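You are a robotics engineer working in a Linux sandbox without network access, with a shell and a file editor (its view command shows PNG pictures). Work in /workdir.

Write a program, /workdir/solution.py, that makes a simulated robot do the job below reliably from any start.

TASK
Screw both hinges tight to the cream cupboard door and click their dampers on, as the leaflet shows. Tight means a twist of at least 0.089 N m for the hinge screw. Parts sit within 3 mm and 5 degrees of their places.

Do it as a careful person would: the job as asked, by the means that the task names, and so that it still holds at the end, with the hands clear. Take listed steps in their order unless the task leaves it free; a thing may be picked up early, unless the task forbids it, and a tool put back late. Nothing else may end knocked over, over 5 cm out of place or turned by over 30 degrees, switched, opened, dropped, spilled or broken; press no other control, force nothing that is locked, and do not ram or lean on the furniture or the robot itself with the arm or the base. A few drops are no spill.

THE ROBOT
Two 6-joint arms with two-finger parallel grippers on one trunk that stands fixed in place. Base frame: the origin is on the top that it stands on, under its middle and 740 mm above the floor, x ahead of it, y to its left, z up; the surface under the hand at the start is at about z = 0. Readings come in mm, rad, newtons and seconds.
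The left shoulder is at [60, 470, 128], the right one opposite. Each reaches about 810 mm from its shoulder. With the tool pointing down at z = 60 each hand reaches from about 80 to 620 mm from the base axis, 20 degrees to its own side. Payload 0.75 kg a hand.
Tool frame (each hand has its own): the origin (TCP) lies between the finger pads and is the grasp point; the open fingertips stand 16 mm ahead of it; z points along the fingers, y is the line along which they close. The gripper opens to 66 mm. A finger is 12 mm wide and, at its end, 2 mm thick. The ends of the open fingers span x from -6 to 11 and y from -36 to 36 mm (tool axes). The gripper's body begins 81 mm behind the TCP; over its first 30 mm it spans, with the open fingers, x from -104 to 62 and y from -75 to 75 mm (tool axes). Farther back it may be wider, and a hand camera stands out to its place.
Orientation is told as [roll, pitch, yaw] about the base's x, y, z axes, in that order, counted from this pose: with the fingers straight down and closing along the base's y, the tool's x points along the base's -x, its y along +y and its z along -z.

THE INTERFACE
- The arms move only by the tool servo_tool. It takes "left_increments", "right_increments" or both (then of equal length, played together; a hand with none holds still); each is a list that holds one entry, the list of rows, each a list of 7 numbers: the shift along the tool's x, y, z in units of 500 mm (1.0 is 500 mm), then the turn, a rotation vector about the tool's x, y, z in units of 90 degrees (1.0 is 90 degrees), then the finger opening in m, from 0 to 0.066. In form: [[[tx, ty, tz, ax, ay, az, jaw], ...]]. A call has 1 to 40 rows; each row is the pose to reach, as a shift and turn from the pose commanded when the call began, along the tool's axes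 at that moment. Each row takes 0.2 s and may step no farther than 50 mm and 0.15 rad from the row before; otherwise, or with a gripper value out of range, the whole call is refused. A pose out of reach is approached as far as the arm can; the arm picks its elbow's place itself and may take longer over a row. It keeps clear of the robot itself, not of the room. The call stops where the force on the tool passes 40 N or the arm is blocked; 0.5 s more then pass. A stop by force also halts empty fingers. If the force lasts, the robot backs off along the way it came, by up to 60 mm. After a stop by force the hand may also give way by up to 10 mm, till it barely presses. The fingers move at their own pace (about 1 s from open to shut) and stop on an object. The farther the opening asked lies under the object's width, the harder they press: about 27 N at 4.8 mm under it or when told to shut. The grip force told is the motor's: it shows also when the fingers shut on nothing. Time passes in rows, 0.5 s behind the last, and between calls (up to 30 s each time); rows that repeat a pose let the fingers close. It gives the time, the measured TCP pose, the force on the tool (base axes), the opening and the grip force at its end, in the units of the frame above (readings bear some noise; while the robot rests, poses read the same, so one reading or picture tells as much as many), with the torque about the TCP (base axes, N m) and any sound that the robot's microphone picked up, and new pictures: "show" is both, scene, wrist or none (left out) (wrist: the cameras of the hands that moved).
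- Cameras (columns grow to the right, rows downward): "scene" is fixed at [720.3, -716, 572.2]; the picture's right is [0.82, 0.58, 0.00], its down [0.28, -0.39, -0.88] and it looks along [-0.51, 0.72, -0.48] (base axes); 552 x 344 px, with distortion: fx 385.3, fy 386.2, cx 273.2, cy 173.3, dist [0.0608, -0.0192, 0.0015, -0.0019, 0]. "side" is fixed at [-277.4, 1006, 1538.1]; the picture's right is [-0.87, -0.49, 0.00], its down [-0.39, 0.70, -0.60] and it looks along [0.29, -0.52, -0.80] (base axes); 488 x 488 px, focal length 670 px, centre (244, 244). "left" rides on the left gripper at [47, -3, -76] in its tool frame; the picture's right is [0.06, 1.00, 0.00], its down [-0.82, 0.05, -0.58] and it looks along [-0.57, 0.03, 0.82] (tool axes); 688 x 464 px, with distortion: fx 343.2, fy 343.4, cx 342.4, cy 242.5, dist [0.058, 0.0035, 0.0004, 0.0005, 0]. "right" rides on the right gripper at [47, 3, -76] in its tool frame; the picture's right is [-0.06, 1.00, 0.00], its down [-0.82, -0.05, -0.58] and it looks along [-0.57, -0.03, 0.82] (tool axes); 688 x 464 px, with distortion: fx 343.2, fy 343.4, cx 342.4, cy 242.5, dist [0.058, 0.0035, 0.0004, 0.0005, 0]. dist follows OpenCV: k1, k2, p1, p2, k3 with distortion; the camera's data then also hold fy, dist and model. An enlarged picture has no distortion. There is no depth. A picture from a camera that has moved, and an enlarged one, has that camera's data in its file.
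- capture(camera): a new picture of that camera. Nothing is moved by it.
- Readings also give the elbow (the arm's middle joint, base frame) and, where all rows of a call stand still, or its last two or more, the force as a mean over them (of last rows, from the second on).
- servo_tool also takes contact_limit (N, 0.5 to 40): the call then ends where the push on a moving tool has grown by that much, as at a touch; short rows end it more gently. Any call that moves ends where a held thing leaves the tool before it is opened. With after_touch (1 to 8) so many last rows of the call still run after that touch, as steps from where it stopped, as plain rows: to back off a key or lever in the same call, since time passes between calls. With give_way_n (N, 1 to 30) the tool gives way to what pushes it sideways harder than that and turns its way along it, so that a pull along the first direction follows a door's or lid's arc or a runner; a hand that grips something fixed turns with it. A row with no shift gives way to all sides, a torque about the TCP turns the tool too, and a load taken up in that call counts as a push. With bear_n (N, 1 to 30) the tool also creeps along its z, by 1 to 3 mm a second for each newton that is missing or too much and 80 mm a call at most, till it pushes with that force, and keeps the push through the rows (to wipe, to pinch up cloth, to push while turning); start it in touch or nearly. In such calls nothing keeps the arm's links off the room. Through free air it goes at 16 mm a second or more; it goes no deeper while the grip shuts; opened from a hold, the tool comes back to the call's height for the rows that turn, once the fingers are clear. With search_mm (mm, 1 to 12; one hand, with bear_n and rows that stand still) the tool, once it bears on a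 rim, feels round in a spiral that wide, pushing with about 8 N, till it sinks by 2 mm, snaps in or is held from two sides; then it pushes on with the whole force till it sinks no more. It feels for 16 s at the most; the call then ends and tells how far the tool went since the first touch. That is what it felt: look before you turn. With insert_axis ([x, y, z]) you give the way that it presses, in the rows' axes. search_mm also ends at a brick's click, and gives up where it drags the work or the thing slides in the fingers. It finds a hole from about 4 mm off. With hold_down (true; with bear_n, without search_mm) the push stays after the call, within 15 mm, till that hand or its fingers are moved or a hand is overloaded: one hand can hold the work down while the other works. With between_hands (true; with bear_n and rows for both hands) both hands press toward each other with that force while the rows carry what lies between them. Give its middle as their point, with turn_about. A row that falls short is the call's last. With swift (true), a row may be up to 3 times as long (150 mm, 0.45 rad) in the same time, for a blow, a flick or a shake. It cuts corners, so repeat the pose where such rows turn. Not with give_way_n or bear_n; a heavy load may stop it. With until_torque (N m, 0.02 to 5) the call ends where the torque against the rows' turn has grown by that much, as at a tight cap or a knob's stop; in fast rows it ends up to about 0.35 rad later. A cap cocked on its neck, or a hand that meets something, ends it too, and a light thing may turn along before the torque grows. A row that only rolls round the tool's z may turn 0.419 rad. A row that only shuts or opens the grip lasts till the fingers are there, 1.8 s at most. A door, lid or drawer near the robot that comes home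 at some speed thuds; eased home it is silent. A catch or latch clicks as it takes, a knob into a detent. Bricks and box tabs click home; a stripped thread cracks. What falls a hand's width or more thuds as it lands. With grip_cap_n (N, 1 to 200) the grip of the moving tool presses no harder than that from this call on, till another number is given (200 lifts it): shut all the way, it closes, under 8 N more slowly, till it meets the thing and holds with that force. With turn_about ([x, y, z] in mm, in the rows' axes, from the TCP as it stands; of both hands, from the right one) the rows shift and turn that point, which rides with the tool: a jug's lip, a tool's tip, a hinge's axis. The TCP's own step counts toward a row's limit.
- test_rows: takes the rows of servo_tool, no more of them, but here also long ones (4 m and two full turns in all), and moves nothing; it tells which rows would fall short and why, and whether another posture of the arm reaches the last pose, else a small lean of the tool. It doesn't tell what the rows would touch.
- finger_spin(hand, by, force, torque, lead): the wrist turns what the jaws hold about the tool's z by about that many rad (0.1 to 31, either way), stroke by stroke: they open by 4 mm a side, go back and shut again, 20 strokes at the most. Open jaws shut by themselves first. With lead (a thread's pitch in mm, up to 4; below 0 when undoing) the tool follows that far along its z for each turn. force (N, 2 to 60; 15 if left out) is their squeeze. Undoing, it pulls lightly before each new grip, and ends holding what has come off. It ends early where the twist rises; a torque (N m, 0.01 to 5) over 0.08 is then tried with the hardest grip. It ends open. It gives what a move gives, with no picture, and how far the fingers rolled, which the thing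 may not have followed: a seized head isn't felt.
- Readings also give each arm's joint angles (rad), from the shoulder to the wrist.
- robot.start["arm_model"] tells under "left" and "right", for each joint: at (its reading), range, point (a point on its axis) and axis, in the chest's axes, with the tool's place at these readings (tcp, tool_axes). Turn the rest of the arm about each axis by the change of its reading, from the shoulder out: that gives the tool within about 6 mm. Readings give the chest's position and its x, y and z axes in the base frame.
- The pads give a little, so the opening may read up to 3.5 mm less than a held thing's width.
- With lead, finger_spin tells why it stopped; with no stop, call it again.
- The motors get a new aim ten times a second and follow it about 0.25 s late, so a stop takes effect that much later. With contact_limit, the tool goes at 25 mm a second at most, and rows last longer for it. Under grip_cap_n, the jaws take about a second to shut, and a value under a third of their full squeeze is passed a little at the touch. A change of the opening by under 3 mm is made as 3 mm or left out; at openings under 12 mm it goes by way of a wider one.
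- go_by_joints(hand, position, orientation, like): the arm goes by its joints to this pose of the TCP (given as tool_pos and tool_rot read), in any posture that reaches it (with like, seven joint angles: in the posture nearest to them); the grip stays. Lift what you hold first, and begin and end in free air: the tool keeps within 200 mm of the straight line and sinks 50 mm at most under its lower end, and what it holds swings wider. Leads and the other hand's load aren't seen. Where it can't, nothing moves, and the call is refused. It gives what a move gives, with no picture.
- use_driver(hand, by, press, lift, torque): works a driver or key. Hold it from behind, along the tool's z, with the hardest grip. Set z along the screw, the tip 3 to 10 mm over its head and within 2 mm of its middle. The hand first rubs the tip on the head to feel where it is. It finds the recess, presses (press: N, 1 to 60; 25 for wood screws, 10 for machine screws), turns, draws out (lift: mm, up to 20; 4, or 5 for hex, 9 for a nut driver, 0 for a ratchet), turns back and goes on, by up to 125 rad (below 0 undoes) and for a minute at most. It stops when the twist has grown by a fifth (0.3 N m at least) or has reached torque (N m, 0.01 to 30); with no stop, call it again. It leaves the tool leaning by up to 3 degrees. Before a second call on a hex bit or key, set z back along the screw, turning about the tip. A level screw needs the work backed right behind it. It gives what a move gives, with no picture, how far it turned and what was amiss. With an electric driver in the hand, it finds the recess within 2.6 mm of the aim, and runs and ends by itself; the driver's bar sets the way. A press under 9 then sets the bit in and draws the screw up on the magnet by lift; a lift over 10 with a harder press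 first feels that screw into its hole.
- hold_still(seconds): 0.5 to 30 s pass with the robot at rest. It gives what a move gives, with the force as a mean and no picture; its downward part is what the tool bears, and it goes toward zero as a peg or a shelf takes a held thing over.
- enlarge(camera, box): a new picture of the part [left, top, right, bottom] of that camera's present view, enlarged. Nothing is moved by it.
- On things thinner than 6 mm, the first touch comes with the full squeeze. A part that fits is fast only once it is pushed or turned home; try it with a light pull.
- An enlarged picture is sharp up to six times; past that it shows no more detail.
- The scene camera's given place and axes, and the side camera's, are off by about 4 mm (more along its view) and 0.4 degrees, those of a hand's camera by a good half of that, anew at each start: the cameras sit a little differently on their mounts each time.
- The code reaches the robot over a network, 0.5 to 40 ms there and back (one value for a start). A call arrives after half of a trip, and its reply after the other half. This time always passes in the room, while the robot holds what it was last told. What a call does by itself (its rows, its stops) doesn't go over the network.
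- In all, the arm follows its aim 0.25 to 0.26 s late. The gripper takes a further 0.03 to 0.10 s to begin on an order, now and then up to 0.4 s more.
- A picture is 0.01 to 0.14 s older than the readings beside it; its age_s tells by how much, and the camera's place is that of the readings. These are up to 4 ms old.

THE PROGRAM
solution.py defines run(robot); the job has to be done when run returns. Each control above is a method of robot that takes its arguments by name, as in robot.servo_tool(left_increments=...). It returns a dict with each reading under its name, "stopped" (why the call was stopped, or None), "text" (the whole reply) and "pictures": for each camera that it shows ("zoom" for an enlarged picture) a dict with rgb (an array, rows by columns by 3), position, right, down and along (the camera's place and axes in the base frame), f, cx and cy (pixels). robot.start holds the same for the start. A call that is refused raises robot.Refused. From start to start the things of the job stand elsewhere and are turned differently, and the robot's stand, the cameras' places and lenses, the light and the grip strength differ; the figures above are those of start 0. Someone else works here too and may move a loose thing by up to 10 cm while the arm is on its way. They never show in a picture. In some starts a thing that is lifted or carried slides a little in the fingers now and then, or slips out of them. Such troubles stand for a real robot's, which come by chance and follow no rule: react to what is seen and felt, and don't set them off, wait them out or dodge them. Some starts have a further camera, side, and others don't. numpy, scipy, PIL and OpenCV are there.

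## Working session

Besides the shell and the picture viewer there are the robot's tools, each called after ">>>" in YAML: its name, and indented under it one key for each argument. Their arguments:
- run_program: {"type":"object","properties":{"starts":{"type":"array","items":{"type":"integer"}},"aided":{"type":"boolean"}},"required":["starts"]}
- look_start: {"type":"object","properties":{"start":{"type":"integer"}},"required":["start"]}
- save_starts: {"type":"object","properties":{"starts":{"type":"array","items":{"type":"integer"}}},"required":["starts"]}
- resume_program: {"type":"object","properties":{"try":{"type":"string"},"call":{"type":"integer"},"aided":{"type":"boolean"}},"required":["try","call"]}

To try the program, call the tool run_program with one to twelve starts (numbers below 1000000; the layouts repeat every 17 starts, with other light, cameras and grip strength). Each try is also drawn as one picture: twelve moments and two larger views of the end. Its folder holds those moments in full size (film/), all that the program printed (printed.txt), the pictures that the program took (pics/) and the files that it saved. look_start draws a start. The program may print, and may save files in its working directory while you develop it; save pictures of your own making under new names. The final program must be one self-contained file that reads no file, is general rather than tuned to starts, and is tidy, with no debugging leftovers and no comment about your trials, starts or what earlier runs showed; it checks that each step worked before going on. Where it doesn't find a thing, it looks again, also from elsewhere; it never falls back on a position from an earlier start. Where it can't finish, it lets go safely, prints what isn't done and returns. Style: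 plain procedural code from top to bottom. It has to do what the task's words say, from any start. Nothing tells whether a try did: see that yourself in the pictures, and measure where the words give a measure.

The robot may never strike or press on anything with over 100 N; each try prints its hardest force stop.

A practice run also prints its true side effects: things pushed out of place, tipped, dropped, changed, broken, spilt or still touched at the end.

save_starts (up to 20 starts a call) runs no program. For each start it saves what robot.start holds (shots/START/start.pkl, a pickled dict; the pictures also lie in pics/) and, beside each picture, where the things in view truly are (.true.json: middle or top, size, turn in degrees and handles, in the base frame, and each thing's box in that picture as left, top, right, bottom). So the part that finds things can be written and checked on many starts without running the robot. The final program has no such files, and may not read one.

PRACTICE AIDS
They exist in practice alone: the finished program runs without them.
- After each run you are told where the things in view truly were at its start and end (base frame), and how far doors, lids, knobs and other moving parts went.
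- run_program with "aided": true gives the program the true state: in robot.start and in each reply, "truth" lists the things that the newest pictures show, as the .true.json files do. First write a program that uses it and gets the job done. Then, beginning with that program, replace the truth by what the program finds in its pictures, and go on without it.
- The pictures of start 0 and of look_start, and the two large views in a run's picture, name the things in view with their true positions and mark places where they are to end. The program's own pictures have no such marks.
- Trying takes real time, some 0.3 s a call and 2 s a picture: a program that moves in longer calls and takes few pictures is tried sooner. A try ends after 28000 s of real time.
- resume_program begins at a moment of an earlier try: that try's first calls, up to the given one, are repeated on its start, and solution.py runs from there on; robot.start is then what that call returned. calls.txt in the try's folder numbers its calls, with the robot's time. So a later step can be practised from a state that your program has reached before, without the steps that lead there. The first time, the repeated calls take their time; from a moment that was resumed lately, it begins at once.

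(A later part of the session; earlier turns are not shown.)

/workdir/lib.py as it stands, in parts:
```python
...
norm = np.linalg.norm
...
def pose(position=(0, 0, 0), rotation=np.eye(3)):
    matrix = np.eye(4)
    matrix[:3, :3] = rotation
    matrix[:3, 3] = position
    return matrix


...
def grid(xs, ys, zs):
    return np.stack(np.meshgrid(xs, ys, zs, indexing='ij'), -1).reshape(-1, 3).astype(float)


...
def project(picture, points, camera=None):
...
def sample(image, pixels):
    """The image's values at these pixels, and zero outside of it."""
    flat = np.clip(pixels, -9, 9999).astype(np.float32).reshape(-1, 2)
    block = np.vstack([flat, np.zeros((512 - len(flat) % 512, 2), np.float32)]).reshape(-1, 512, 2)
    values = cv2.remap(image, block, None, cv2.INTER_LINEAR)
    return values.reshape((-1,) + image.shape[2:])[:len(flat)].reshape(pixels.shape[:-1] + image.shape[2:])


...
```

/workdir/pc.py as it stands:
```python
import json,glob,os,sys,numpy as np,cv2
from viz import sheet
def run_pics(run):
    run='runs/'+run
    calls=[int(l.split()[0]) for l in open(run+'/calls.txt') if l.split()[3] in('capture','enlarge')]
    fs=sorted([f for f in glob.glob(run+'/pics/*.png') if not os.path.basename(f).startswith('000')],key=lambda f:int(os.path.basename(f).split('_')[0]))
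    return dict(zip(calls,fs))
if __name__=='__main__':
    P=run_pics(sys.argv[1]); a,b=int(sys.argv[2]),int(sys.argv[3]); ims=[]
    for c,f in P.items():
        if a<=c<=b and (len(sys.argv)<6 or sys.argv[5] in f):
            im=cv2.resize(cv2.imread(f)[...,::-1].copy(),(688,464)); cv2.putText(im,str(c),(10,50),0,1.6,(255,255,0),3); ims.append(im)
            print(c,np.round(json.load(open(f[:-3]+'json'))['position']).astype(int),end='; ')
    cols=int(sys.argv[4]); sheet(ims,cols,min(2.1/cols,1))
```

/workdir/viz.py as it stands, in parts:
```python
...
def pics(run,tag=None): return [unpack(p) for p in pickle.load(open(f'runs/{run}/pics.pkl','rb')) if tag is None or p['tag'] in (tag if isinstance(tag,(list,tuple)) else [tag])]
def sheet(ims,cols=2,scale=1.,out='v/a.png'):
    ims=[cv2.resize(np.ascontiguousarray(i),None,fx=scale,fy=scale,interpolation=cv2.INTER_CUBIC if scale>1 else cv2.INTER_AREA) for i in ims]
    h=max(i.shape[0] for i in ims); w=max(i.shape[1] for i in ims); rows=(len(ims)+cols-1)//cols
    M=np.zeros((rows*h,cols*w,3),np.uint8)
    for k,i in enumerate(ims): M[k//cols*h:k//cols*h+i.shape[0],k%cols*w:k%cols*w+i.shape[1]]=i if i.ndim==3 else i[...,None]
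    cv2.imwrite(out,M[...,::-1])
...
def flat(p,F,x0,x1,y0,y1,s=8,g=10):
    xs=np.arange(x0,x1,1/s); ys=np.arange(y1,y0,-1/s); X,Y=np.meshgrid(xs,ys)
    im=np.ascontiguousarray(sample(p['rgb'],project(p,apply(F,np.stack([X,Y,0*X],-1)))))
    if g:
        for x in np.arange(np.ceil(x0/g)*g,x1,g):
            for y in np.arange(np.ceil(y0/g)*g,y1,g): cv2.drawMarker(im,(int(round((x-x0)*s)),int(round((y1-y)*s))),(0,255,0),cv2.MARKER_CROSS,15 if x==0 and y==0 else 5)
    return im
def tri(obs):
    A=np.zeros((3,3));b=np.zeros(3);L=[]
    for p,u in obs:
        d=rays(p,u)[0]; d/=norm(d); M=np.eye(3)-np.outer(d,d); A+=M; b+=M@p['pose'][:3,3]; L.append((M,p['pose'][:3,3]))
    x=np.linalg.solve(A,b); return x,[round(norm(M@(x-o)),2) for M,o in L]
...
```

View /workdir/runs/065_start403/film.png

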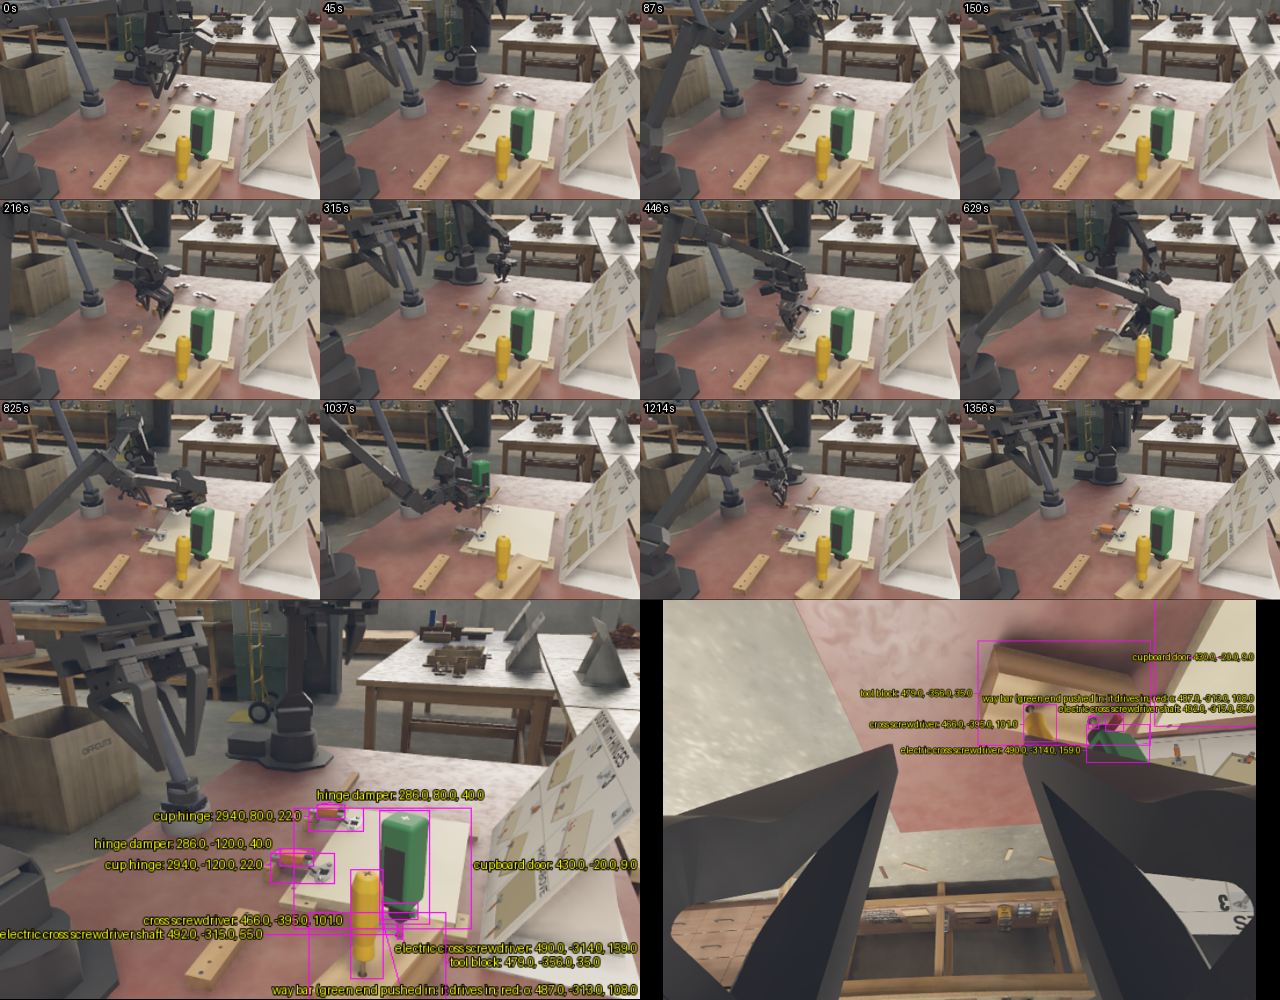

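```bash
cd /workdir; cat src/i_driver.py; grep -n "use_driver" runs/065_start403/calls.txt | cut -c1-200; tail -30 runs/065_start403/calls.txt | cut -c1-120
```

```text
# ---------------------------------------------------------------- the electric driver

DRIVER = kind_of_part(
    name='driver', boxes=[(-21, 21, -21, 21, -34, 76), (-30, 30, -14, 14, -58, -34), (-3, 3, -3, 3, -144, -58)],
    size=220, rests=[pose([0, 0, 21], about_y(np.pi / 2))], width=41.7, opening=66, weight=3.3,
    nose=DRIVER_TIP, turns=np.arange(-20, 21) * 0.08, lead_in=7, accuracy=0.7)
DRIVER_GRIP = pose(rotation=attitude(0, -np.pi / 2))
SEATED = 9.8        # how far a screw goes in from where it stands


def find_handle(robot, arm, frame):
    """The pose of the standing driver near a frame, as the camera under the level hand sees it, or None."""
    frames = [frame @ pose([ahead, 0, 0]) for ahead in (0, -6, 6)]
    return match(green_only(look(robot, arm)), handle_model, frames, 14, 1.2, [4, 4, 0.5, 0.003, 0.003, 0.05])


def bend_wrist(robot, job, arm, bent):
    """Parks the arm with its wrist bent down (1) or up (-1)."""
    return park(robot, job, arm) and (arm['bent'] == bent or swing(robot, arm, [PARKED[bent]]))


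def reachable_turn(arm, frame):
    """The standing driver's pose, turned as little as it takes for the level hand to lift it."""
    for angle in (0, 0.15, -0.15, 0.3, -0.3):
        turned = frame @ pose(rotation=about_z(angle))
        tools = [shifted(turned @ DRIVER_GRIP, UP * height) for height in (0, 60, 120)]
        if all(within_range(joints_for(arm, tool), 0.08) for tool in tools):
            return turned
    return frame


def take_driver(robot, job, arm):
    """Comes down over the standing driver with the hand level, grips its handle and draws it out of the tool block."""
    if not (park(robot, job, arm['other']) and bend_wrist(robot, job, arm, 1) and locate_driver(robot, job)
            and bend_wrist(robot, job, arm, -1)):
        return False
    frame = reachable_turn(arm, job['driver'])
    above = shifted(frame @ DRIVER_GRIP, UP * 95)
    if not travel(robot, job, arm, joints_for(arm, above)):
        return False
    seen = find_handle(robot, arm, job['driver']) if slide(robot, arm, shifted(above, -UP * 40), 8) else None
    if seen is not None:
        job['driver'], frame = (pose([*seen[:2, 3], STANDING], other[:3, :3]) for other in (job['driver'], frame))
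        if all(slide(robot, arm, shifted(frame @ DRIVER_GRIP, UP * height), 8) for height in (50, 0)):
            set_jaw(robot, arm, 0)
    arm['load'], arm['held'], arm['weight'] = DRIVER, inverse(DRIVER_GRIP), DRIVER['weight']
    if holding(arm):
        job['home'] = frame
        rise(robot, arm, 100, 6)
    if not holding(arm):
        let_go(robot, arm, above[2, 3] - tool_now(arm)[2, 3])
        return False
    map_tool_block(job, BLOCK_TOP + 2)
    return True


def find_bit(picture, frames):
    """The pose of the bit near one of the frames, or None. Finds the driver's shaft first, and then where that ends."""
    shaft = match(picture, shaft_model, frames, 18, 0.45, [2, 2, 2, 0.04, 0.04, 0.04])
    if shaft is None:
        return None
    ends = [shaft @ pose(UP * shift) for shift in np.arange(-35, 25, 0.5)]
    here, beyond = (np.array([score for score, _ in search(picture, model, ends, 0, 0.4, False)])
                    for model in (point_model, beyond_point_model))
    if max(here - beyond) < 0.42:
        return None
    end = ends[np.argmax(here - beyond)]
    return fit_edges(picture, bit_model, end, np.repeat([1, 0.02], 3), [0.8, 0.5, 0.3], np.eye(3))[0]


def sight_bit(robot, arm, model, landmark, radius):
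    """The other hand's line of sight to the bit's tip, taken against a landmark: two points in tool axes, or None."""
    watcher, frame = arm['other'], load_now(arm)
    picture = zoom(robot, watcher, (landmark[:3, 3] + apply(frame, DRIVER_TIP + UP * 10)) / 2, 50)
    if not register(picture, watcher, model, landmark, radius, 0.4):
        return None
    pitches = np.arange(-4, 5) * 0.075
    bit = find_bit(picture, [frame @ pose(rotation=about_y(pitch)) @ pose(DRIVER_TIP) for pitch in pitches])
    return None if bit is None else apply(inverse(tool_now(arm)), [picture['pose'][:3, 3], bit[:3, 3]])


def crossing(line, other, least_angle):
    """Where two lines, each given by two points, meet; None if they miss each other or run too much alike."""
    ways = np.array([direction(line[1] - line[0]), direction(other[1] - other[0])])
    lengths = np.linalg.lstsq(ways.T * [1, -1], other[1] - line[1], rcond=None)[0]
    ends = np.array([line[1], other[1]]) + lengths[:, None] * ways
    return ends.mean(0) if norm(ends[0] - ends[1]) < 1.6 and norm(np.cross(*ways)) > least_angle else None


def locate_bit(robot, job, arm, model, landmark, radius):
    """Has the other hand look at the bit and a landmark from two sides, and notes how the driver sits in the grip."""
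    watcher, target, sights, lines = arm['other'], landmark[:3, 3] + UP * 4, [], []
    ready_to_look(watcher)
    posts = watch_posts(job, watcher, target, (170, 330), (0.7, 1.2))
    if len(posts) < 20:
        posts += watch_posts(job, watcher, target, (330, 560), (0.7, 1.25))
    for least_angle in np.linspace(0.62, 0.35, 7):
        if not posts:
            break
        others = np.array(sights or [sight for _, sight in posts])
        q, sight = min(posts, key=lambda post: 0.01 * effort(watcher, post[0]) + 0.3 * abs(post[1][2])
                       - norm(np.cross(others, post[1]), axis=1).mean())
        posts = [post for post in posts if norm(post[1] - sight) > 0.1]
        ready_to_look(watcher)
        line = sight_bit(robot, arm, model, landmark, radius) if travel(robot, job, watcher, q) else None
        if line is None:
            continue
        for tip in (crossing(line, earlier, least_angle) for earlier in lines):
            if tip is not None and abs(norm(tip) - norm(DRIVER_TIP)) < 20:
                arm['held'] = aligned(tip, -tip, arm['held']) @ pose(-DRIVER_TIP)
                return True
        sights, lines = sights + [sight], lines + [line]
    return False


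def aim_bit(robot, job, arm, place, model, landmark, radius):
    """Holds the driver a little over a place and measures its bit there. False if either can't be done."""
    over = shifted(place, UP * 20)
    for _ in range(3):
        if not (holding(arm) and travel(robot, job, arm, joints_for(arm, over @ inverse(arm['held'])))):
            return False
        before = nose_miss(arm, over) - tool_now(arm)[:3, 3]
        if not locate_bit(robot, job, arm, model, landmark, radius):
            return False
        if norm(nose_miss(arm, over) - tool_now(arm)[:3, 3] - before) < 8:
            break
    return True


def feed(robot, arm, place):
    """Follows the screw straight down with an even push, which sets the driver going. True when its clutch clicks."""
    arm['heard'], force = '', 8.0
    tool, point = place @ inverse(arm['held']), apply(arm['held'], DRIVER_TIP)
    for _ in range(24):
        height = nose_miss(arm, place)[2]
        q = joints_for(arm, shifted(tool, UP * (height - 2)))
        way = np.sign(joints_for(arm, shifted(tool, UP * (height - 12))) - q)
        moved = play(robot, arm, [q + lag(arm, q, way) + strain(arm, q, -UP * force, point)] * 5)
        miss = nose_miss(arm, place)
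        force += 2 * (height - miss[2] < 0.4)
        if 'click' in arm['heard'] or not moved or norm(miss[:2]) > 3.5 or miss[2] < -SEATED - 7 or force > 16:
            break
    return 'click' in arm['heard']


def draw_out(robot, arm, place):
    """Turns the driver back a little, as the twist that is left jams its bit, and lifts it off the screw."""
    for _ in range(3):
        relax(robot, arm)
        slide(robot, arm, swivelled(load_now(arm), DRIVER_TIP, about_z(0.05)) @ inverse(arm['held']))
        height = nose_miss(arm, place)[2]
        rise(robot, arm, 12, 4)
        if nose_miss(arm, place)[2] > height + 6:
            break
    rise(robot, arm, 22 - nose_miss(arm, place)[2], 6)


def drive_screw(robot, job, arm, slot):
    """Drives the screw that stands at a slot. True if it goes down all the way and the clutch clicks."""
    on_head = pose(apply(slot, UP * HEAD_HEIGHT) - DRIVER_TIP)
    for attempt in range(3):
        cost, place = best_place(job, arm, DRIVER, inverse(arm['held']), on_head)
        park(robot, job, arm['other'])
        if cost == np.inf or not aim_bit(robot, job, arm, place, head_model, slot, 12 if attempt else 6):
            continue
        plunge = line_up(robot, arm, place, 3)
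        clicked = bool(plunge) and play(robot, arm, plunge) and feed(robot, arm, place)
        depth = -nose_miss(arm, place)[2]
        draw_out(robot, arm, place)
        if clicked and (attempt or depth > SEATED):
            return True
    return False


def return_driver(robot, job, arm):
    """Stands the driver in the tool block again. True if it is seen to stand there, free of the hand."""
    home = job['home']
    hole = pose([*home[:2, 3], BLOCK_TOP])
    over = pose(apply(hole, -DRIVER_TIP), home[:3, :3])
    for _ in range(8):
        park(robot, job, arm['other'])
        plunge = aim_bit(robot, job, arm, over, block_hole_model, hole, 8) and line_up(robot, arm, over, 8)
        if not plunge:
            continue
        if play(robot, arm, plunge) and nose_miss(arm, over)[2] < -4:
            slide(robot, arm, shifted(home, -UP * 2) @ inverse(arm['held']), 4)
            if nose_miss(arm, over)[2] < -45:
                break
        relax(robot, arm)
        rise(robot, arm, 20 - nose_miss(arm, over)[2], 5)
    else:
        return False
    let_go(robot, arm, 55)
    standing = find_handle(robot, arm, home)
    rise(robot, arm, 50, 8)
    map_tool_block(job, 230)
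    bend_wrist(robot, job, arm, 1)
    return standing is not None


def put_aside(robot, job, arm):
    """Lays the driver on a free spot of the bench."""
    grip = inverse(arm['held'])
    if holding(arm) and bend_wrist(robot, job, arm, 1):
        spot = relay_way(job, DRIVER, load_now(arm), [(0, arm, grip)], None, DRIVER['rests'][0])[3]
        if spot is None or not travel(robot, job, arm, joints_for(arm, shifted(spot, UP * 25) @ grip)):
            return
        slide(robot, arm, shifted(spot, -UP * 3) @ grip, 6)
        job['tall'] = np.maximum(job['tall'], 60 * footprint(apply(spot, DRIVER['hull']), 6))
        update_heights(job)
    let_go(robot, arm)


def drive_screws(robot, job, slots):
    """Fetches the driver, drives the screws that stand at these slots and puts it back. Gives the slots not done."""
    arm = job['arms']['right']
    if not any(take_driver(robot, job, arm) for _ in range(4)):
        return slots
    left = [slot for slot in slots if not drive_screw(robot, job, arm, slot)]
    if return_driver(robot, job, arm):
        job['home'] = None
    elif arm['load']:
        put_aside(robot, job, arm)
    return left


592 1299.2 s servo_tool
593 1303.9 s servo_tool
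594 1303.9 s enlarge
595 1305.8 s servo_tool
596 1306.7 s servo_tool
597 1308.0 s servo_tool
598 1309.9 s servo_tool
599 1311.3 s servo_tool
600 1311.3 s enlarge
601 1313.4 s servo_tool
602 1315.9 s servo_tool
603 1318.4 s servo_tool
604 1319.9 s servo_tool
605 1321.4 s servo_tool
606 1322.5 s servo_tool
607 1324.3 s servo_tool
608 1324.3 s enlarge
609 1333.4 s servo_tool
610 1338.7 s servo_tool
611 1338.7 s enlarge
612 1341.0 s servo_tool
613 1341.0 s enlarge
614 1342.9 s servo_tool
615 1344.0 s servo_tool
616 1345.1 s servo_tool
617 1346.2 s servo_tool
618 1347.2 s servo_tool
619 1348.5 s servo_tool
620 1350.4 s servo_tool
621 1356.2 s servo_tool
```

```bash
cd /workdir; python3 pc.py 065_start403 540 621 4 | cut -c1-600
```

```text
547 [ 422 -290  159]; 552 [230  77 226]; 555 [108 105 126]; 563 [112 103 117]; 566 [ 340 -118  145]; 570 [ 341 -120  125]; 580 [581 300 235]; 583 [656 288 151]; 591 [655 290 130]; 594 [551 279 123]; 600 [540 259 135]; 608 [542 262 125]; 611 [323  88 152]; 613 [325  87 137]; 
```

View /workdir/v/a.png

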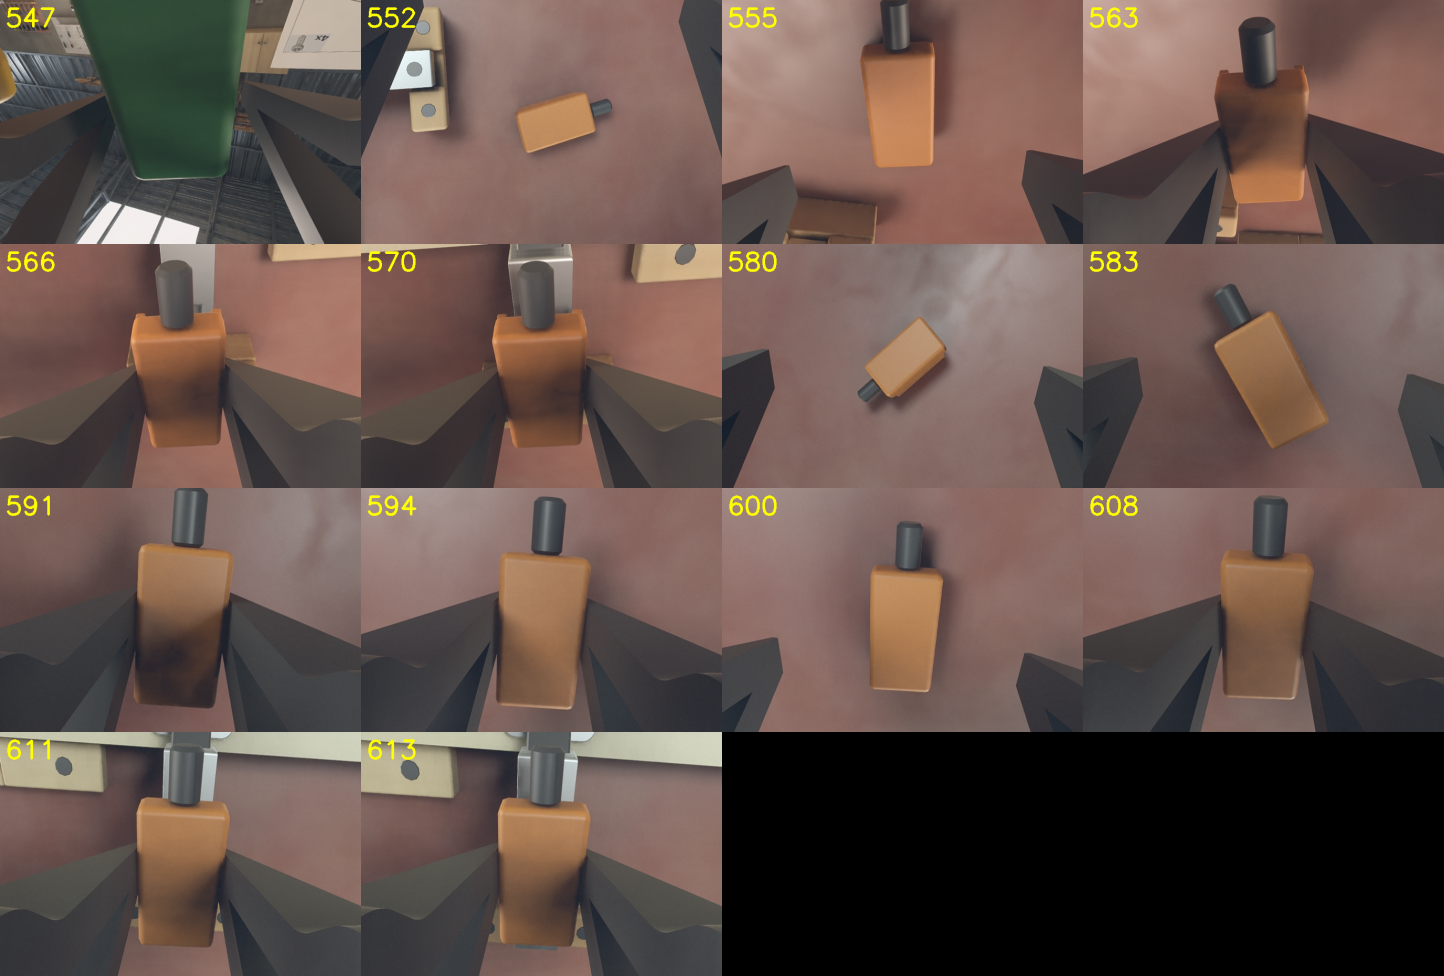

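```bash
cd /workdir; cat dev.py | head -150; cat m_full.py; cat build.sh; cat head.py
```

```text
# ---- dev only
import pickle, time, os
np.set_printoptions(precision=2,suppress=True,linewidth=200)
LOG=[]; PICS=[]
class Spy:
    def __init__(s,robot,n=0): s.r=robot; s.start=robot.start; s.Refused=robot.Refused; s.n=n; s.truth=robot.start.get('truth'); s.t=robot.start.get('time')
    def __getattr__(s,name):
        def f(**k):
            s.n+=1
            r=getattr(s.r,name)(**k)
            if 'time' in r: s.t=r['time']
            if s.n>1600: raise RuntimeError('too long')
            LOG.append((s.n,name,k,{a:b for a,b in r.items() if a not in('pictures',)}))
            return r
        return f
def keep(robot,tag,p,**k):
    if p is not None: PICS.append(dict(p,tag=tag,n=robot.n,free=p['free'].astype(np.uint8),**k))
    return p
def save(robot,name,state):
    for a in state['arms'].values(): a['kind']=a['load']; a['load']=a['load'] and dict(name=a['load']['name'])
    kinds=[a.pop('kind') for a in state['arms'].values()]
    pickle.dump((robot.n,state,{k:{a:b for a,b in v.items()} for k,v in robot.start['pictures'].items()}),open(f'{name}.pkl','wb')); print('%s@%d'%(name,robot.n),end=' ')
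    for a,k in zip(state['arms'].values(),kinds): a['load']=k
def load(robot,path):
    n,state,pics=pickle.load(open('/workdir/'+path,'rb')); robot.n=n; robot.start=dict(robot.start,pictures=pics); rekind(state); return state
def dump():
    pickle.dump(LOG,open('log.pkl','wb')); pickle.dump(PICS,open('pics.pkl','wb'))
def say(robot,arm,tag='',goal=None,point=(0,0,16)):
    r=arm['reply']; h=arm['side']; t=tool_now(arm)
    print(robot.n,tag,h[0],'p',apply(t,point),'' if goal is None else 'miss %s %s'%(apply(t,point)-apply(goal,point),np.degrees(gap(t,goal)[3:])),'F',r[h+'_ft_force'],'w',r[h+'_grip_width'],r[h+'_gripper_force'],r['stopped'] or '')
rad=np.radians

def spy_on(robot):
    """keeps every hand picture, tagged by its caller"""
    import sys
    g=globals(); dress0=g['dress']
    def dress1(p,arm):
        out=dict(dress0(p,arm),n=robot.n)
        PICS.append(dict(out,rgb=cv2.imencode('.jpg',out['rgb'],[cv2.IMWRITE_JPEG_QUALITY,97,cv2.IMWRITE_JPEG_SAMPLING_FACTOR,cv2.IMWRITE_JPEG_SAMPLING_FACTOR_444])[1],free=np.packbits(out['free']>0.5),tag=sys._getframe(2).f_code.co_name,n=robot.n,side=arm['side'],q=arm['q'],width=arm['width'],cream=arm.get('cream'),tool=tool_now(arm)))
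        return out
    g['dress']=dress1
def show(v):
    if isinstance(v,np.ndarray) and v.shape==(4,4): return '<%s z%s>'%(v[:3,3].round(1),v[:3,2])
    if isinstance(v,dict): return v.get('name') or v.get('side','job')[0]
    if isinstance(v,(tuple,list)): return '('+' '.join(show(x) for x in v[:5])+')' if len(v)<6 else '[%d]'%len(v)
    if isinstance(v,(float,np.floating)): return '%.2f'%v
    return str(v)
OUT=[]
def note(*a): OUT.append(' '.join(x if isinstance(x,str) else show(x) for x in a))
def trace(robot):
    """logs the main steps to trace.txt"""
    g=globals()
    def wrap_(name,after):
        if name not in g: return
        f=g[name]
        def w(*a,**k):
            n=robot.n; r=f(*a,**k); x=after(r,*a,**k)
            if x is not None: note('%d-%d'%(n,robot.n),name,*x)
            return r
        g[name]=w
    def fit_note(r,p,model,frames,radius,step,spread,axes,lying):
        for P in PICS[-2:]:
            if P['n']==p.get('n'): P.setdefault('fits',[]).append((model.__name__,r[0],P['pose']@inverse(p['pose'])@r[1],frames[0]))
        return model.__name__,'q',r[0],r[1],'d',gap(r[1],frames[0])[:3] if len(frames)<8 else ''
    wrap_('best_fit',fit_note)
    wrap_('hint',lambda r,j,k:(k,r))
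    wrap_('clear_away',lambda r,*a:('',))
    wrap_('survey_again',lambda r,*a:('',))
    wrap_('travel',lambda r,ro,j,a,q:None if r else ('FAILED',a,q,a['reply']['stopped']))
    wrap_('play',lambda r,ro,a,aims:None if r else ('STOP',a,a['reply']['stopped'],[k for k in a['reply'] if 'reach' in k],apply(tool_now(a),[0,0,16]),a['width']))
    wrap_('hover',lambda r,ro,a,goal,pt,*x:(a,r is not None,'at',apply(tool_now(a),pt),'miss',apply(tool_now(a),pt)-apply(goal,pt)))
    def held(a): return 'held',a['held'][:3,3],'p%.0f'%np.degrees(np.arctan2(-a['held'][0,2],-a['held'][2,2])),'skew%.0f'%np.degrees(a['held'][1,2]),'w',a['width']
    wrap_('find_load',lambda r,p,a,m:(a,r,*held(a),'at',load_now(a)[:3,3]))
    wrap_('register',lambda r,p,a,*x:(a,r,a['base'][:3,3]-(pose(a['fit'][12:15]*CALIBRATION_SPREAD[12:15],turn(a['fit'][15:]*CALIBRATION_SPREAD[15:]))@a['first base'])[:3,3]))
    wrap_('sight_screw',lambda r,ro,a,h:(a,'blind',r,*held(a),'tip',apply(load_now(a),[0,0,-15])-h[:3,3],'axis',load_now(a)[:3,2]))
    wrap_('post_watcher',lambda r,ro,j,w,t,e:(w,r,camera_now(w)[:3,3]-t,e-t))
    wrap_('choose_way',lambda r,*a:(r[0],r[2]))
    wrap_('pick',lambda r,ro,j,a,k,f,gr:(a,k,r,f[:3,3],'w',a['width']))
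    for nm in ('push_screw_in','start_screw','fit_hinge','click_damper_on','set_in'): wrap_(nm,lambda r,ro,j,a,*x:(a,r,x[-1][:3,3] if nm!='set_in' and hasattr(x[-1],'shape') else '',a['heard']))
    wrap_('find_handle',lambda r,ro,a,f:(r,'' if r is None else gap(r,f)[:3],'' if r is None else np.degrees(gap(r,f)[3:]),'tool',tool_now(a)[:3,3]))
    wrap_('check_driver',lambda r,ro,a:(r,'grip',a['held'][:3,3],'tip',apply(a['held'],DRIVER_TIP),a['width']))
    wrap_('sight_bit',lambda r,ro,a,m,s,rr:(None if r is None else r[1],camera_now(a['other'])[:3,3]-s[:3,3]))
    wrap_('locate_bit',lambda r,ro,j,a,m,s,rr:(r,apply(a['held'],DRIVER_TIP),'tip',apply(load_now(a),DRIVER_TIP)-s[:3,3]))
    for nm in ('put_aside','screw_is_in','take_driver','return_driver','drive_screw','bend_wrist','locate_driver'): wrap_(nm,lambda r,*a:(r,))
    wrap_('draw_out',lambda r,ro,a,p:(nose_miss(a,p),a['reply']['right_ft_force']))
    wrap_('relay_way',lambda r,*a:(r[0],r[1],r[3]))
    wrap_('lay_down',lambda r,*a:(r,))
    wrap_('rise',lambda r,ro,a,h,*x:None)
    wrap_('seen_near',lambda r,ro,a,k,s:(None if r is None else gap(r,s),))
    wrap_('install',lambda r,ro,j,k,s,f:(k,'left',len(r),'t',robot.t))
    play0=g['play']
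    import sys
    def play1(ro,a,aims):
        r=play0(ro,a,aims); who=sys._getframe(1).f_code.co_name
        if who in ('set_in','push_screw_in','pick','press_till_snap','feed','return_driver','drive_screw','click_damper_on'):
            note(str(robot.n),'  play in',who,'nose',apply(tool_now(a)@a['held'],a['load']['nose']) if a['load'] else '','tips',apply(tool_now(a),[0,0,16]),'F',a['reply'][a['side']+'_ft_force'],a['heard'])
        return r
    g['play']=play1
def upgrade(job,hinges=True):
    L,R=job['arms']['left'],job['arms']['right']; L['other'],R['other']=R,L
    for a in job['arms'].values():
        if len(a['fit'])==24: a['fit']=np.delete(a['fit'],range(6,12)); a['failures']=[]; calibrate(a)
    if hinges:
        job['tall'][(job['tall']<40)]=0
        for s in HINGE_SLOTS: mark_fitted(job,HINGE,s)
    update_heights(job); return job
def rekind(job):
    for a in job['arms'].values():
        if a['load']: a['load']=globals()[a['load']['name'].upper()]
real_run=run
def saving(robot):
    g=globals()
    def after(name,tag):
        f=g[name]
        def w(ro,job,*a):
            r=f(ro,job,*a); t=tag(*a); note('##',t,str(robot.n))
            if not os.path.exists(t+'.pkl'): save(robot,t,job)
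            return r
        g[name]=w
    after('get_ready',lambda:'cal'); after('install',lambda k,*a:k['name']+'s'); after('drive_screws',lambda *a:'driven')
def run(robot):
    robot=Spy(robot); spy_on(robot); trace(robot); saving(robot)
    try: main(robot)
    finally: dump(); open('trace.txt','w').write('\n'.join(OUT)+'\n')
def revive(robot,run,name='screws'):
    """job state at the resumed moment of a run, from its log"""
    import re
    job=load(robot,'runs/%s/%s.pkl'%(run,name)); L=pickle.load(open('/workdir/runs/%s/log.pkl'%run,'rb')); aims={}
    for n,nm,k,r in L:
        if nm=='go_by_joints': aims[k['hand']]=pose(k['position'],Rotation.from_euler('xyz',k['orientation']).as_matrix()@DOWN)
        if nm=='servo_tool':
            s=list(k)[0].split('_')[0]; row=np.array(k[s+'_increments'][0][-1]); job['arms'][s]['jaw']=row[6]*1000
            if s in aims: aims[s]=aims[s]@pose(row[:3]*500,turn(row[3:6]*np.pi/2))
        if r.get('time')==robot.start['time']: break
    robot.n=n; take_readings(job['arms']['left'],r)
    for s,a in job['arms'].items(): a['aim']=backward(s,aims[s],a['bent'])
    arm=job['arms']['right']; tip=None
    for l in open('/workdir/runs/%s/trace.txt'%run):
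        m=re.match(r'\d+-(\d+) locate_bit True \[(.*?)\]',l)
        if m and int(m.group(1))<=n: tip=np.array(m.group(2).split(),float)
    if tip is not None and arm['width']<45:
        arm['load'],arm['weight']=DRIVER,DRIVER['weight']; arm['held']=aligned(tip,-tip,inverse(DRIVER_GRIP))@pose(-DRIVER_TIP); job['home']=job['driver']; map_tool_block(job,BLOCK_TOP+2)
    return job
SCREW_SLOTS=screw_slots(HINGE_SLOTS)
DAMPER_SLOTS=[h@DAMPER_ON_HINGE for h in HINGE_SLOTS]
def main(robot): real_run(robot)
cd /workdir; cat src/[a-z]_*.py dev.py m.py > solution.py; cat src/[a-z]_*.py dev.py head.py > lib.py; python3 -c "import solution"
SCREW_SLOTS=screw_slots(HINGE_SLOTS)
DAMPER_SLOTS=[h@DAMPER_ON_HINGE for h in HINGE_SLOTS]
```

```bash
cd /workdir; cat > u1.py <<'E'
from viz import *
P=pics('064_start336','view_door'); P={p['n']:p for p in P}
T=np.array([-185,-100,15.])
def px(n,u):
    p=P[n]; c=project(p,T).reshape(2); d=norm(T-p['pose'][:3,3]); h=int(343*48/d)
    return p, np.array(u)*2*h/480+np.array([int(c[0])-h,int(c[1])-h])
for a,b in (((124,232),(111,234)),((350,302),(297,309)),((124,232),(297,309))):
    print(tri([px(97,a),px(81,b)]))
ims=[]
for n in (97,81,79,104):
    for z in (26,):
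        ims.append(flat(P[n],pose([0,0,z]),-215,-150,-150,-50,5))
sheet(ims,4)
E
python3 u1.py; grep -n "^def finger_points" -A14 src/*.py; grep -n "^BORES\|^DOOR_\|^SCREW_\|^HINGE_ARM\|^SOCKET\|^HEAD_" src/*.py
```

```text
(array([-182.64, -107.52,   47.66]), [np.float64(15.54), np.float64(15.54)])
(array([-189.14,  -96.99,   21.36]), [np.float64(18.54), np.float64(18.54)])
(array([-185.84, -120.11,   29.12]), [np.float64(0.05), np.float64(0.05)])
src/c_door.py:42:def finger_points(width, sign):
src/c_door.py-43-    """Corners of one finger in the tool frame."""
src/c_door.py-44-    sections = [(16, -2.6, 6.9, 1.8), (-10, -7, 12, 9), (-45, -16, 20, 24), (-81, -20, 20, 26)]
src/c_door.py-45-    return np.array([[x, sign * (width / 2 + y), z] for z, x0, x1, thick in sections
src/c_door.py-46-                     for x in (x0, x1) for y in (0, thick)], float)
src/c_door.py-47-
src/c_door.py-48-
src/c_door.py-49-def without_fingers(picture, arm):
src/c_door.py-50-    """The picture with this arm's fingers taken out of its mask of free pixels."""
src/c_door.py-51-    free = picture['free'].astype(np.uint8)
src/c_door.py-52-    for sign in (-1, 1):
src/c_door.py-53-        corners = project(picture, apply(tool_now(arm), finger_points(arm['width'], sign)[:12]))
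src/c_door.py-54-        cv2.fillConvexPoly(free, cv2.convexHull(np.clip(corners, -9999, 9999).astype(np.int32)), 0)
src/c_door.py-55-    return dict(picture, free=cv2.erode(free, np.ones((9, 9), np.uint8), borderValue=0).astype(np.float32))
src/c_door.py-56-
src/c_door.py:83:DOOR_HALF = np.array([123.0, 173.0])
src/c_door.py:84:DOOR_TOP = 18.0
src/c_door.py:85:BORES = np.array([[-100.5, 100.0, DOOR_TOP], [-100.5, -100.0, DOOR_TOP]])
src/c_door.py:87:SCREW_PLACES = np.array([[6.0, 24.0, 0.0], [6.0, -24.0, 0.0]])       # from the middle of a cup
src/d_parts.py:3:HINGE_ARM_TOP = 16.0
src/d_parts.py:4:SOCKET = -49.7
src/d_parts.py:6:SCREW_LENGTH = 15.0
src/d_parts.py:7:HEAD_HEIGHT = 4.0
src/d_parts.py:84:HEAD_SOLID = turned_solid([(0, 4.5), (2.7, 4.5), (3.6, 4.0), (HEAD_HEIGHT, 3.2)])
src/d_parts.py:85:SCREW_SOLIDS = [HEAD_SOLID, turned_solid([(0, 2.35), (1.5 - SCREW_LENGTH, 2.35), (-SCREW_LENGTH, 1.65)])]
src/h_handle.py:228:SCREW_HOLE = np.array([0, 0, -9.8])         # the hole in the flange, from under the head of a screw that stands in it
```

View /workdir/v/a.png

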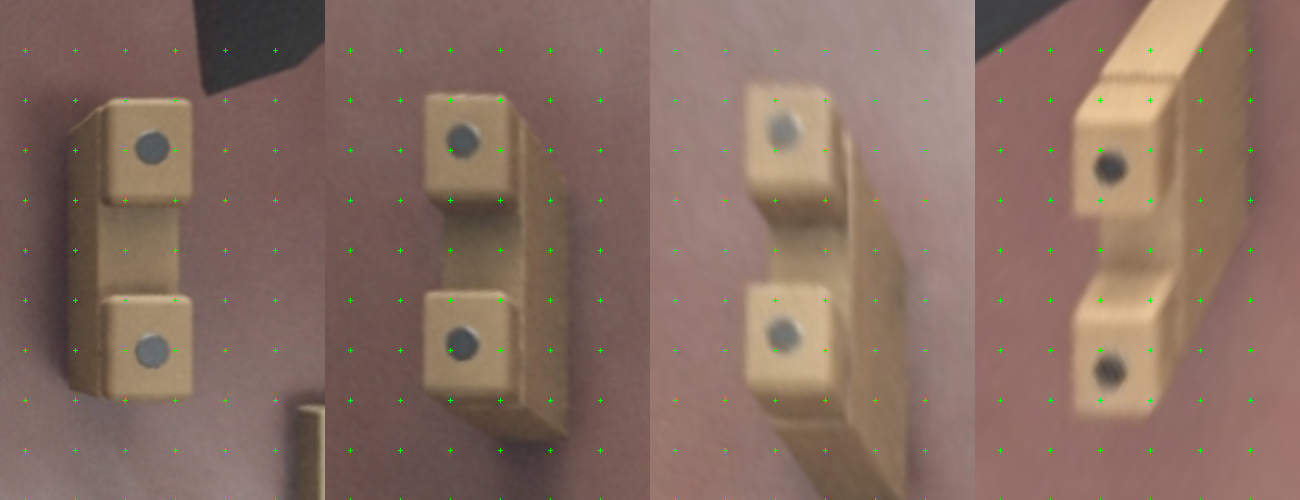

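```bash
cd /workdir; cat > u1.py <<'E'
from viz import *
P=pics('064_start336','view_door')
def cover(p):
    G=grid(np.linspace(-200,160,10),np.linspace(-210,210,10),[12]); return sample(p['free'].astype(np.float32),project(p,G)).mean()
P.sort(key=lambda p:-cover(p))
sheet([flat(p,pose([0,0,12]),-210,170,-220,220,1.8,20) for p in P[:2]],2)
print([p['pose'][:3,3] for p in P[:2]])
E
python3 u1.py; grep -n "stop\|force" runs/065_start409/calls.txt | head -12; sed -n 1,3p runs/065_start409/calls.txt
```

```text
[array([-460.63,  189.39,  373.84]), array([-58.25, 448.7 , 388.84])]
1 2.0 s servo_tool
2 2.7 s go_by_joints
3 5.3 s servo_tool
```

View /workdir/v/a.png

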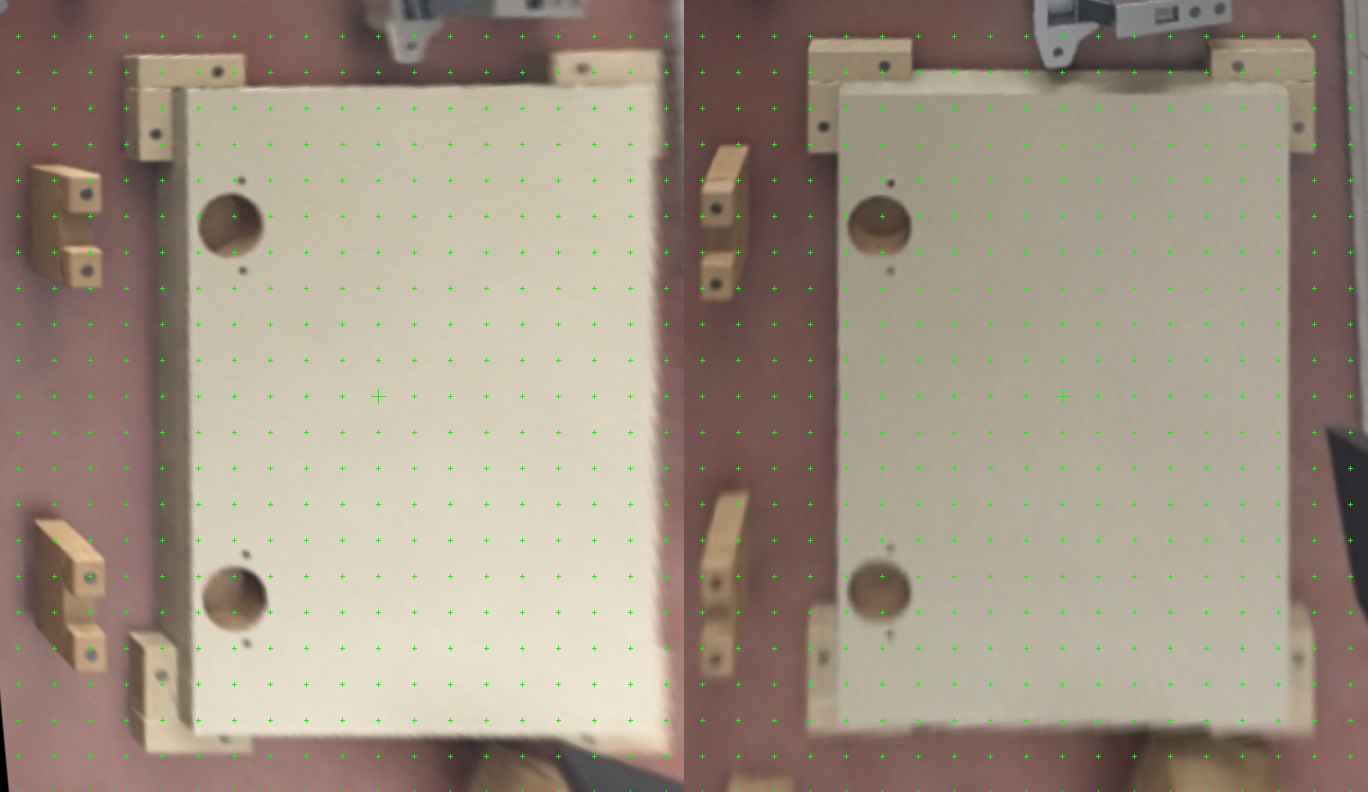

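```bash
cd /workdir; python3 - <<'E'
from pc import *
P=run_pics('065_start407'); print([c for c in P if 225<c<275])
Q=run_pics('065_start409'); print([c for c in Q if 120<c<330])
E
grep -c "start_screw . False" runs/06[0-4]*/trace.txt | grep -v ":0" | tr '\n' ' '; echo; grep -h "start_screw . " runs/06[0-4]*/trace.txt | awk '{print $4}' | sort | uniq -c; grep -h " pick . screw" runs/06[0-4]*/trace.txt | awk '{print $5}' | sort | uniq -c
```

```text
[230, 231, 234, 235, 245, 248, 251, 253, 255, 257, 263, 266, 273, 274]
[125, 127, 134, 141, 143, 145, 151, 153, 156, 162, 164, 171, 177, 181, 184, 190, 192, 196, 197, 200, 201, 203, 205, 207, 208, 210, 212, 220, 221, 225, 226, 228, 233, 236, 238, 248, 250, 252, 254, 256, 258, 264, 266, 273, 279, 281, 286, 287, 289, 290, 295, 296, 298, 300, 309, 310, 314, 315, 317, 319, 325, 326, 328]
runs/063_start322/trace.txt:2 runs/063_start330/trace.txt:1 runs/063_start334/trace.txt:2 runs/064_start344/trace.txt:1 runs/064_start353/trace.txt:1 
      7 False
     96 True
      9 False
    150 True
```

```bash
cd /workdir; python3 - <<'E'
from pc import *
P=run_pics('065_start407'); Q=run_pics('065_start409'); ims=[]
for R,cs in ((P,(235,245)),(Q,(125,127,134,143,151,153,162,164,171,177))):
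    for c in cs:
        im=cv2.resize(cv2.imread(R[c])[...,::-1].copy(),(688,464)); cv2.putText(im,str(c),(10,50),0,1.6,(255,255,0),3); ims.append(im)
sheet(ims,4,0.5)
E
```

```text
(no output)
```

View /workdir/v/a.png

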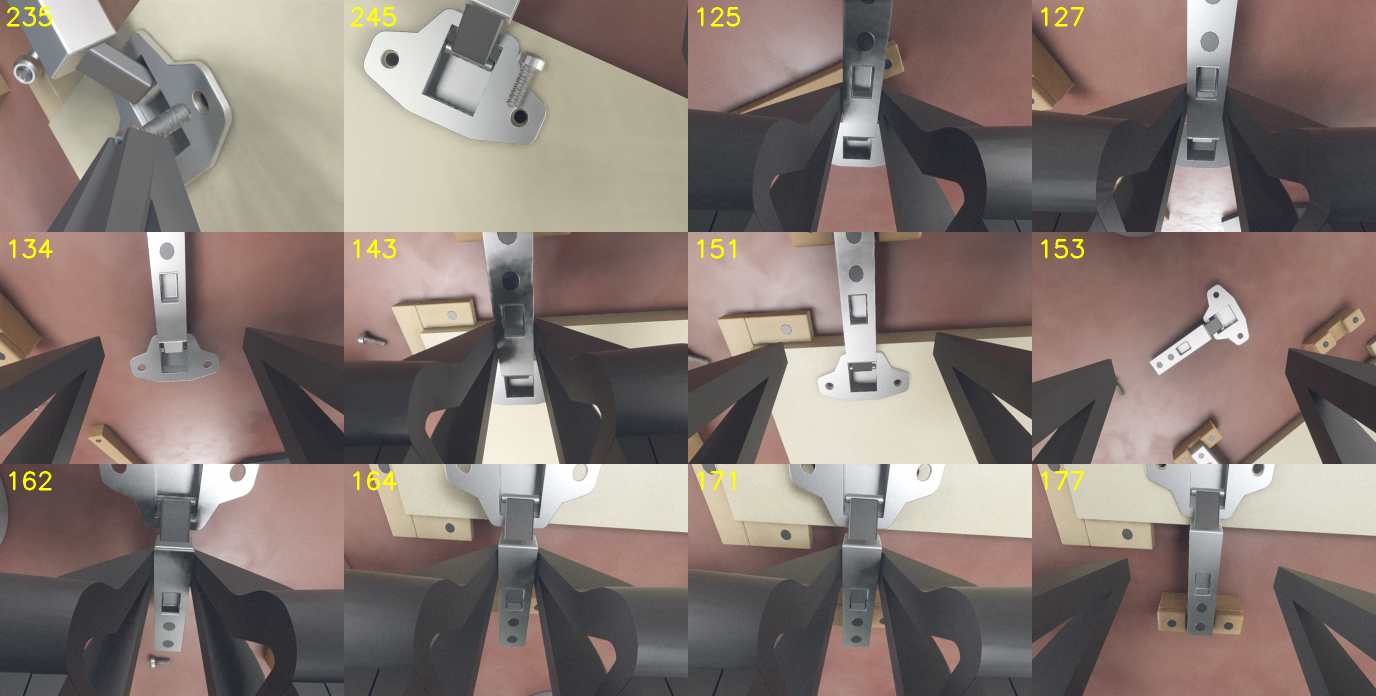

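```bash
cd /workdir; python3 - <<'E'
from pc import *
Q=run_pics('065_start409'); ims=[]
cs=[c for c in Q if c>230 and 'zoom' in Q[c]]
print(cs[:70])
for c in cs[:48]:
    im=cv2.resize(cv2.imread(Q[c])[...,::-1].copy(),(688,464)); cv2.putText(im,str(c),(10,90),0,3,(255,255,0),6); ims.append(im)
sheet(ims,8,0.26)
E
```

```text
[233, 236, 238, 248, 256, 258, 264, 266, 273, 279, 281, 286, 287, 289, 290, 295, 296, 298, 300, 309, 310, 314, 315, 317, 319, 325, 326, 328, 333, 336, 339, 342, 350, 353, 361, 370, 373, 377, 378, 385, 386, 388, 390, 394, 395, 403, 404, 406, 411, 415, 417, 432, 435, 450, 452, 460, 462, 477, 480, 482, 497, 500, 503, 518, 520, 528, 530, 537, 540, 553]
```

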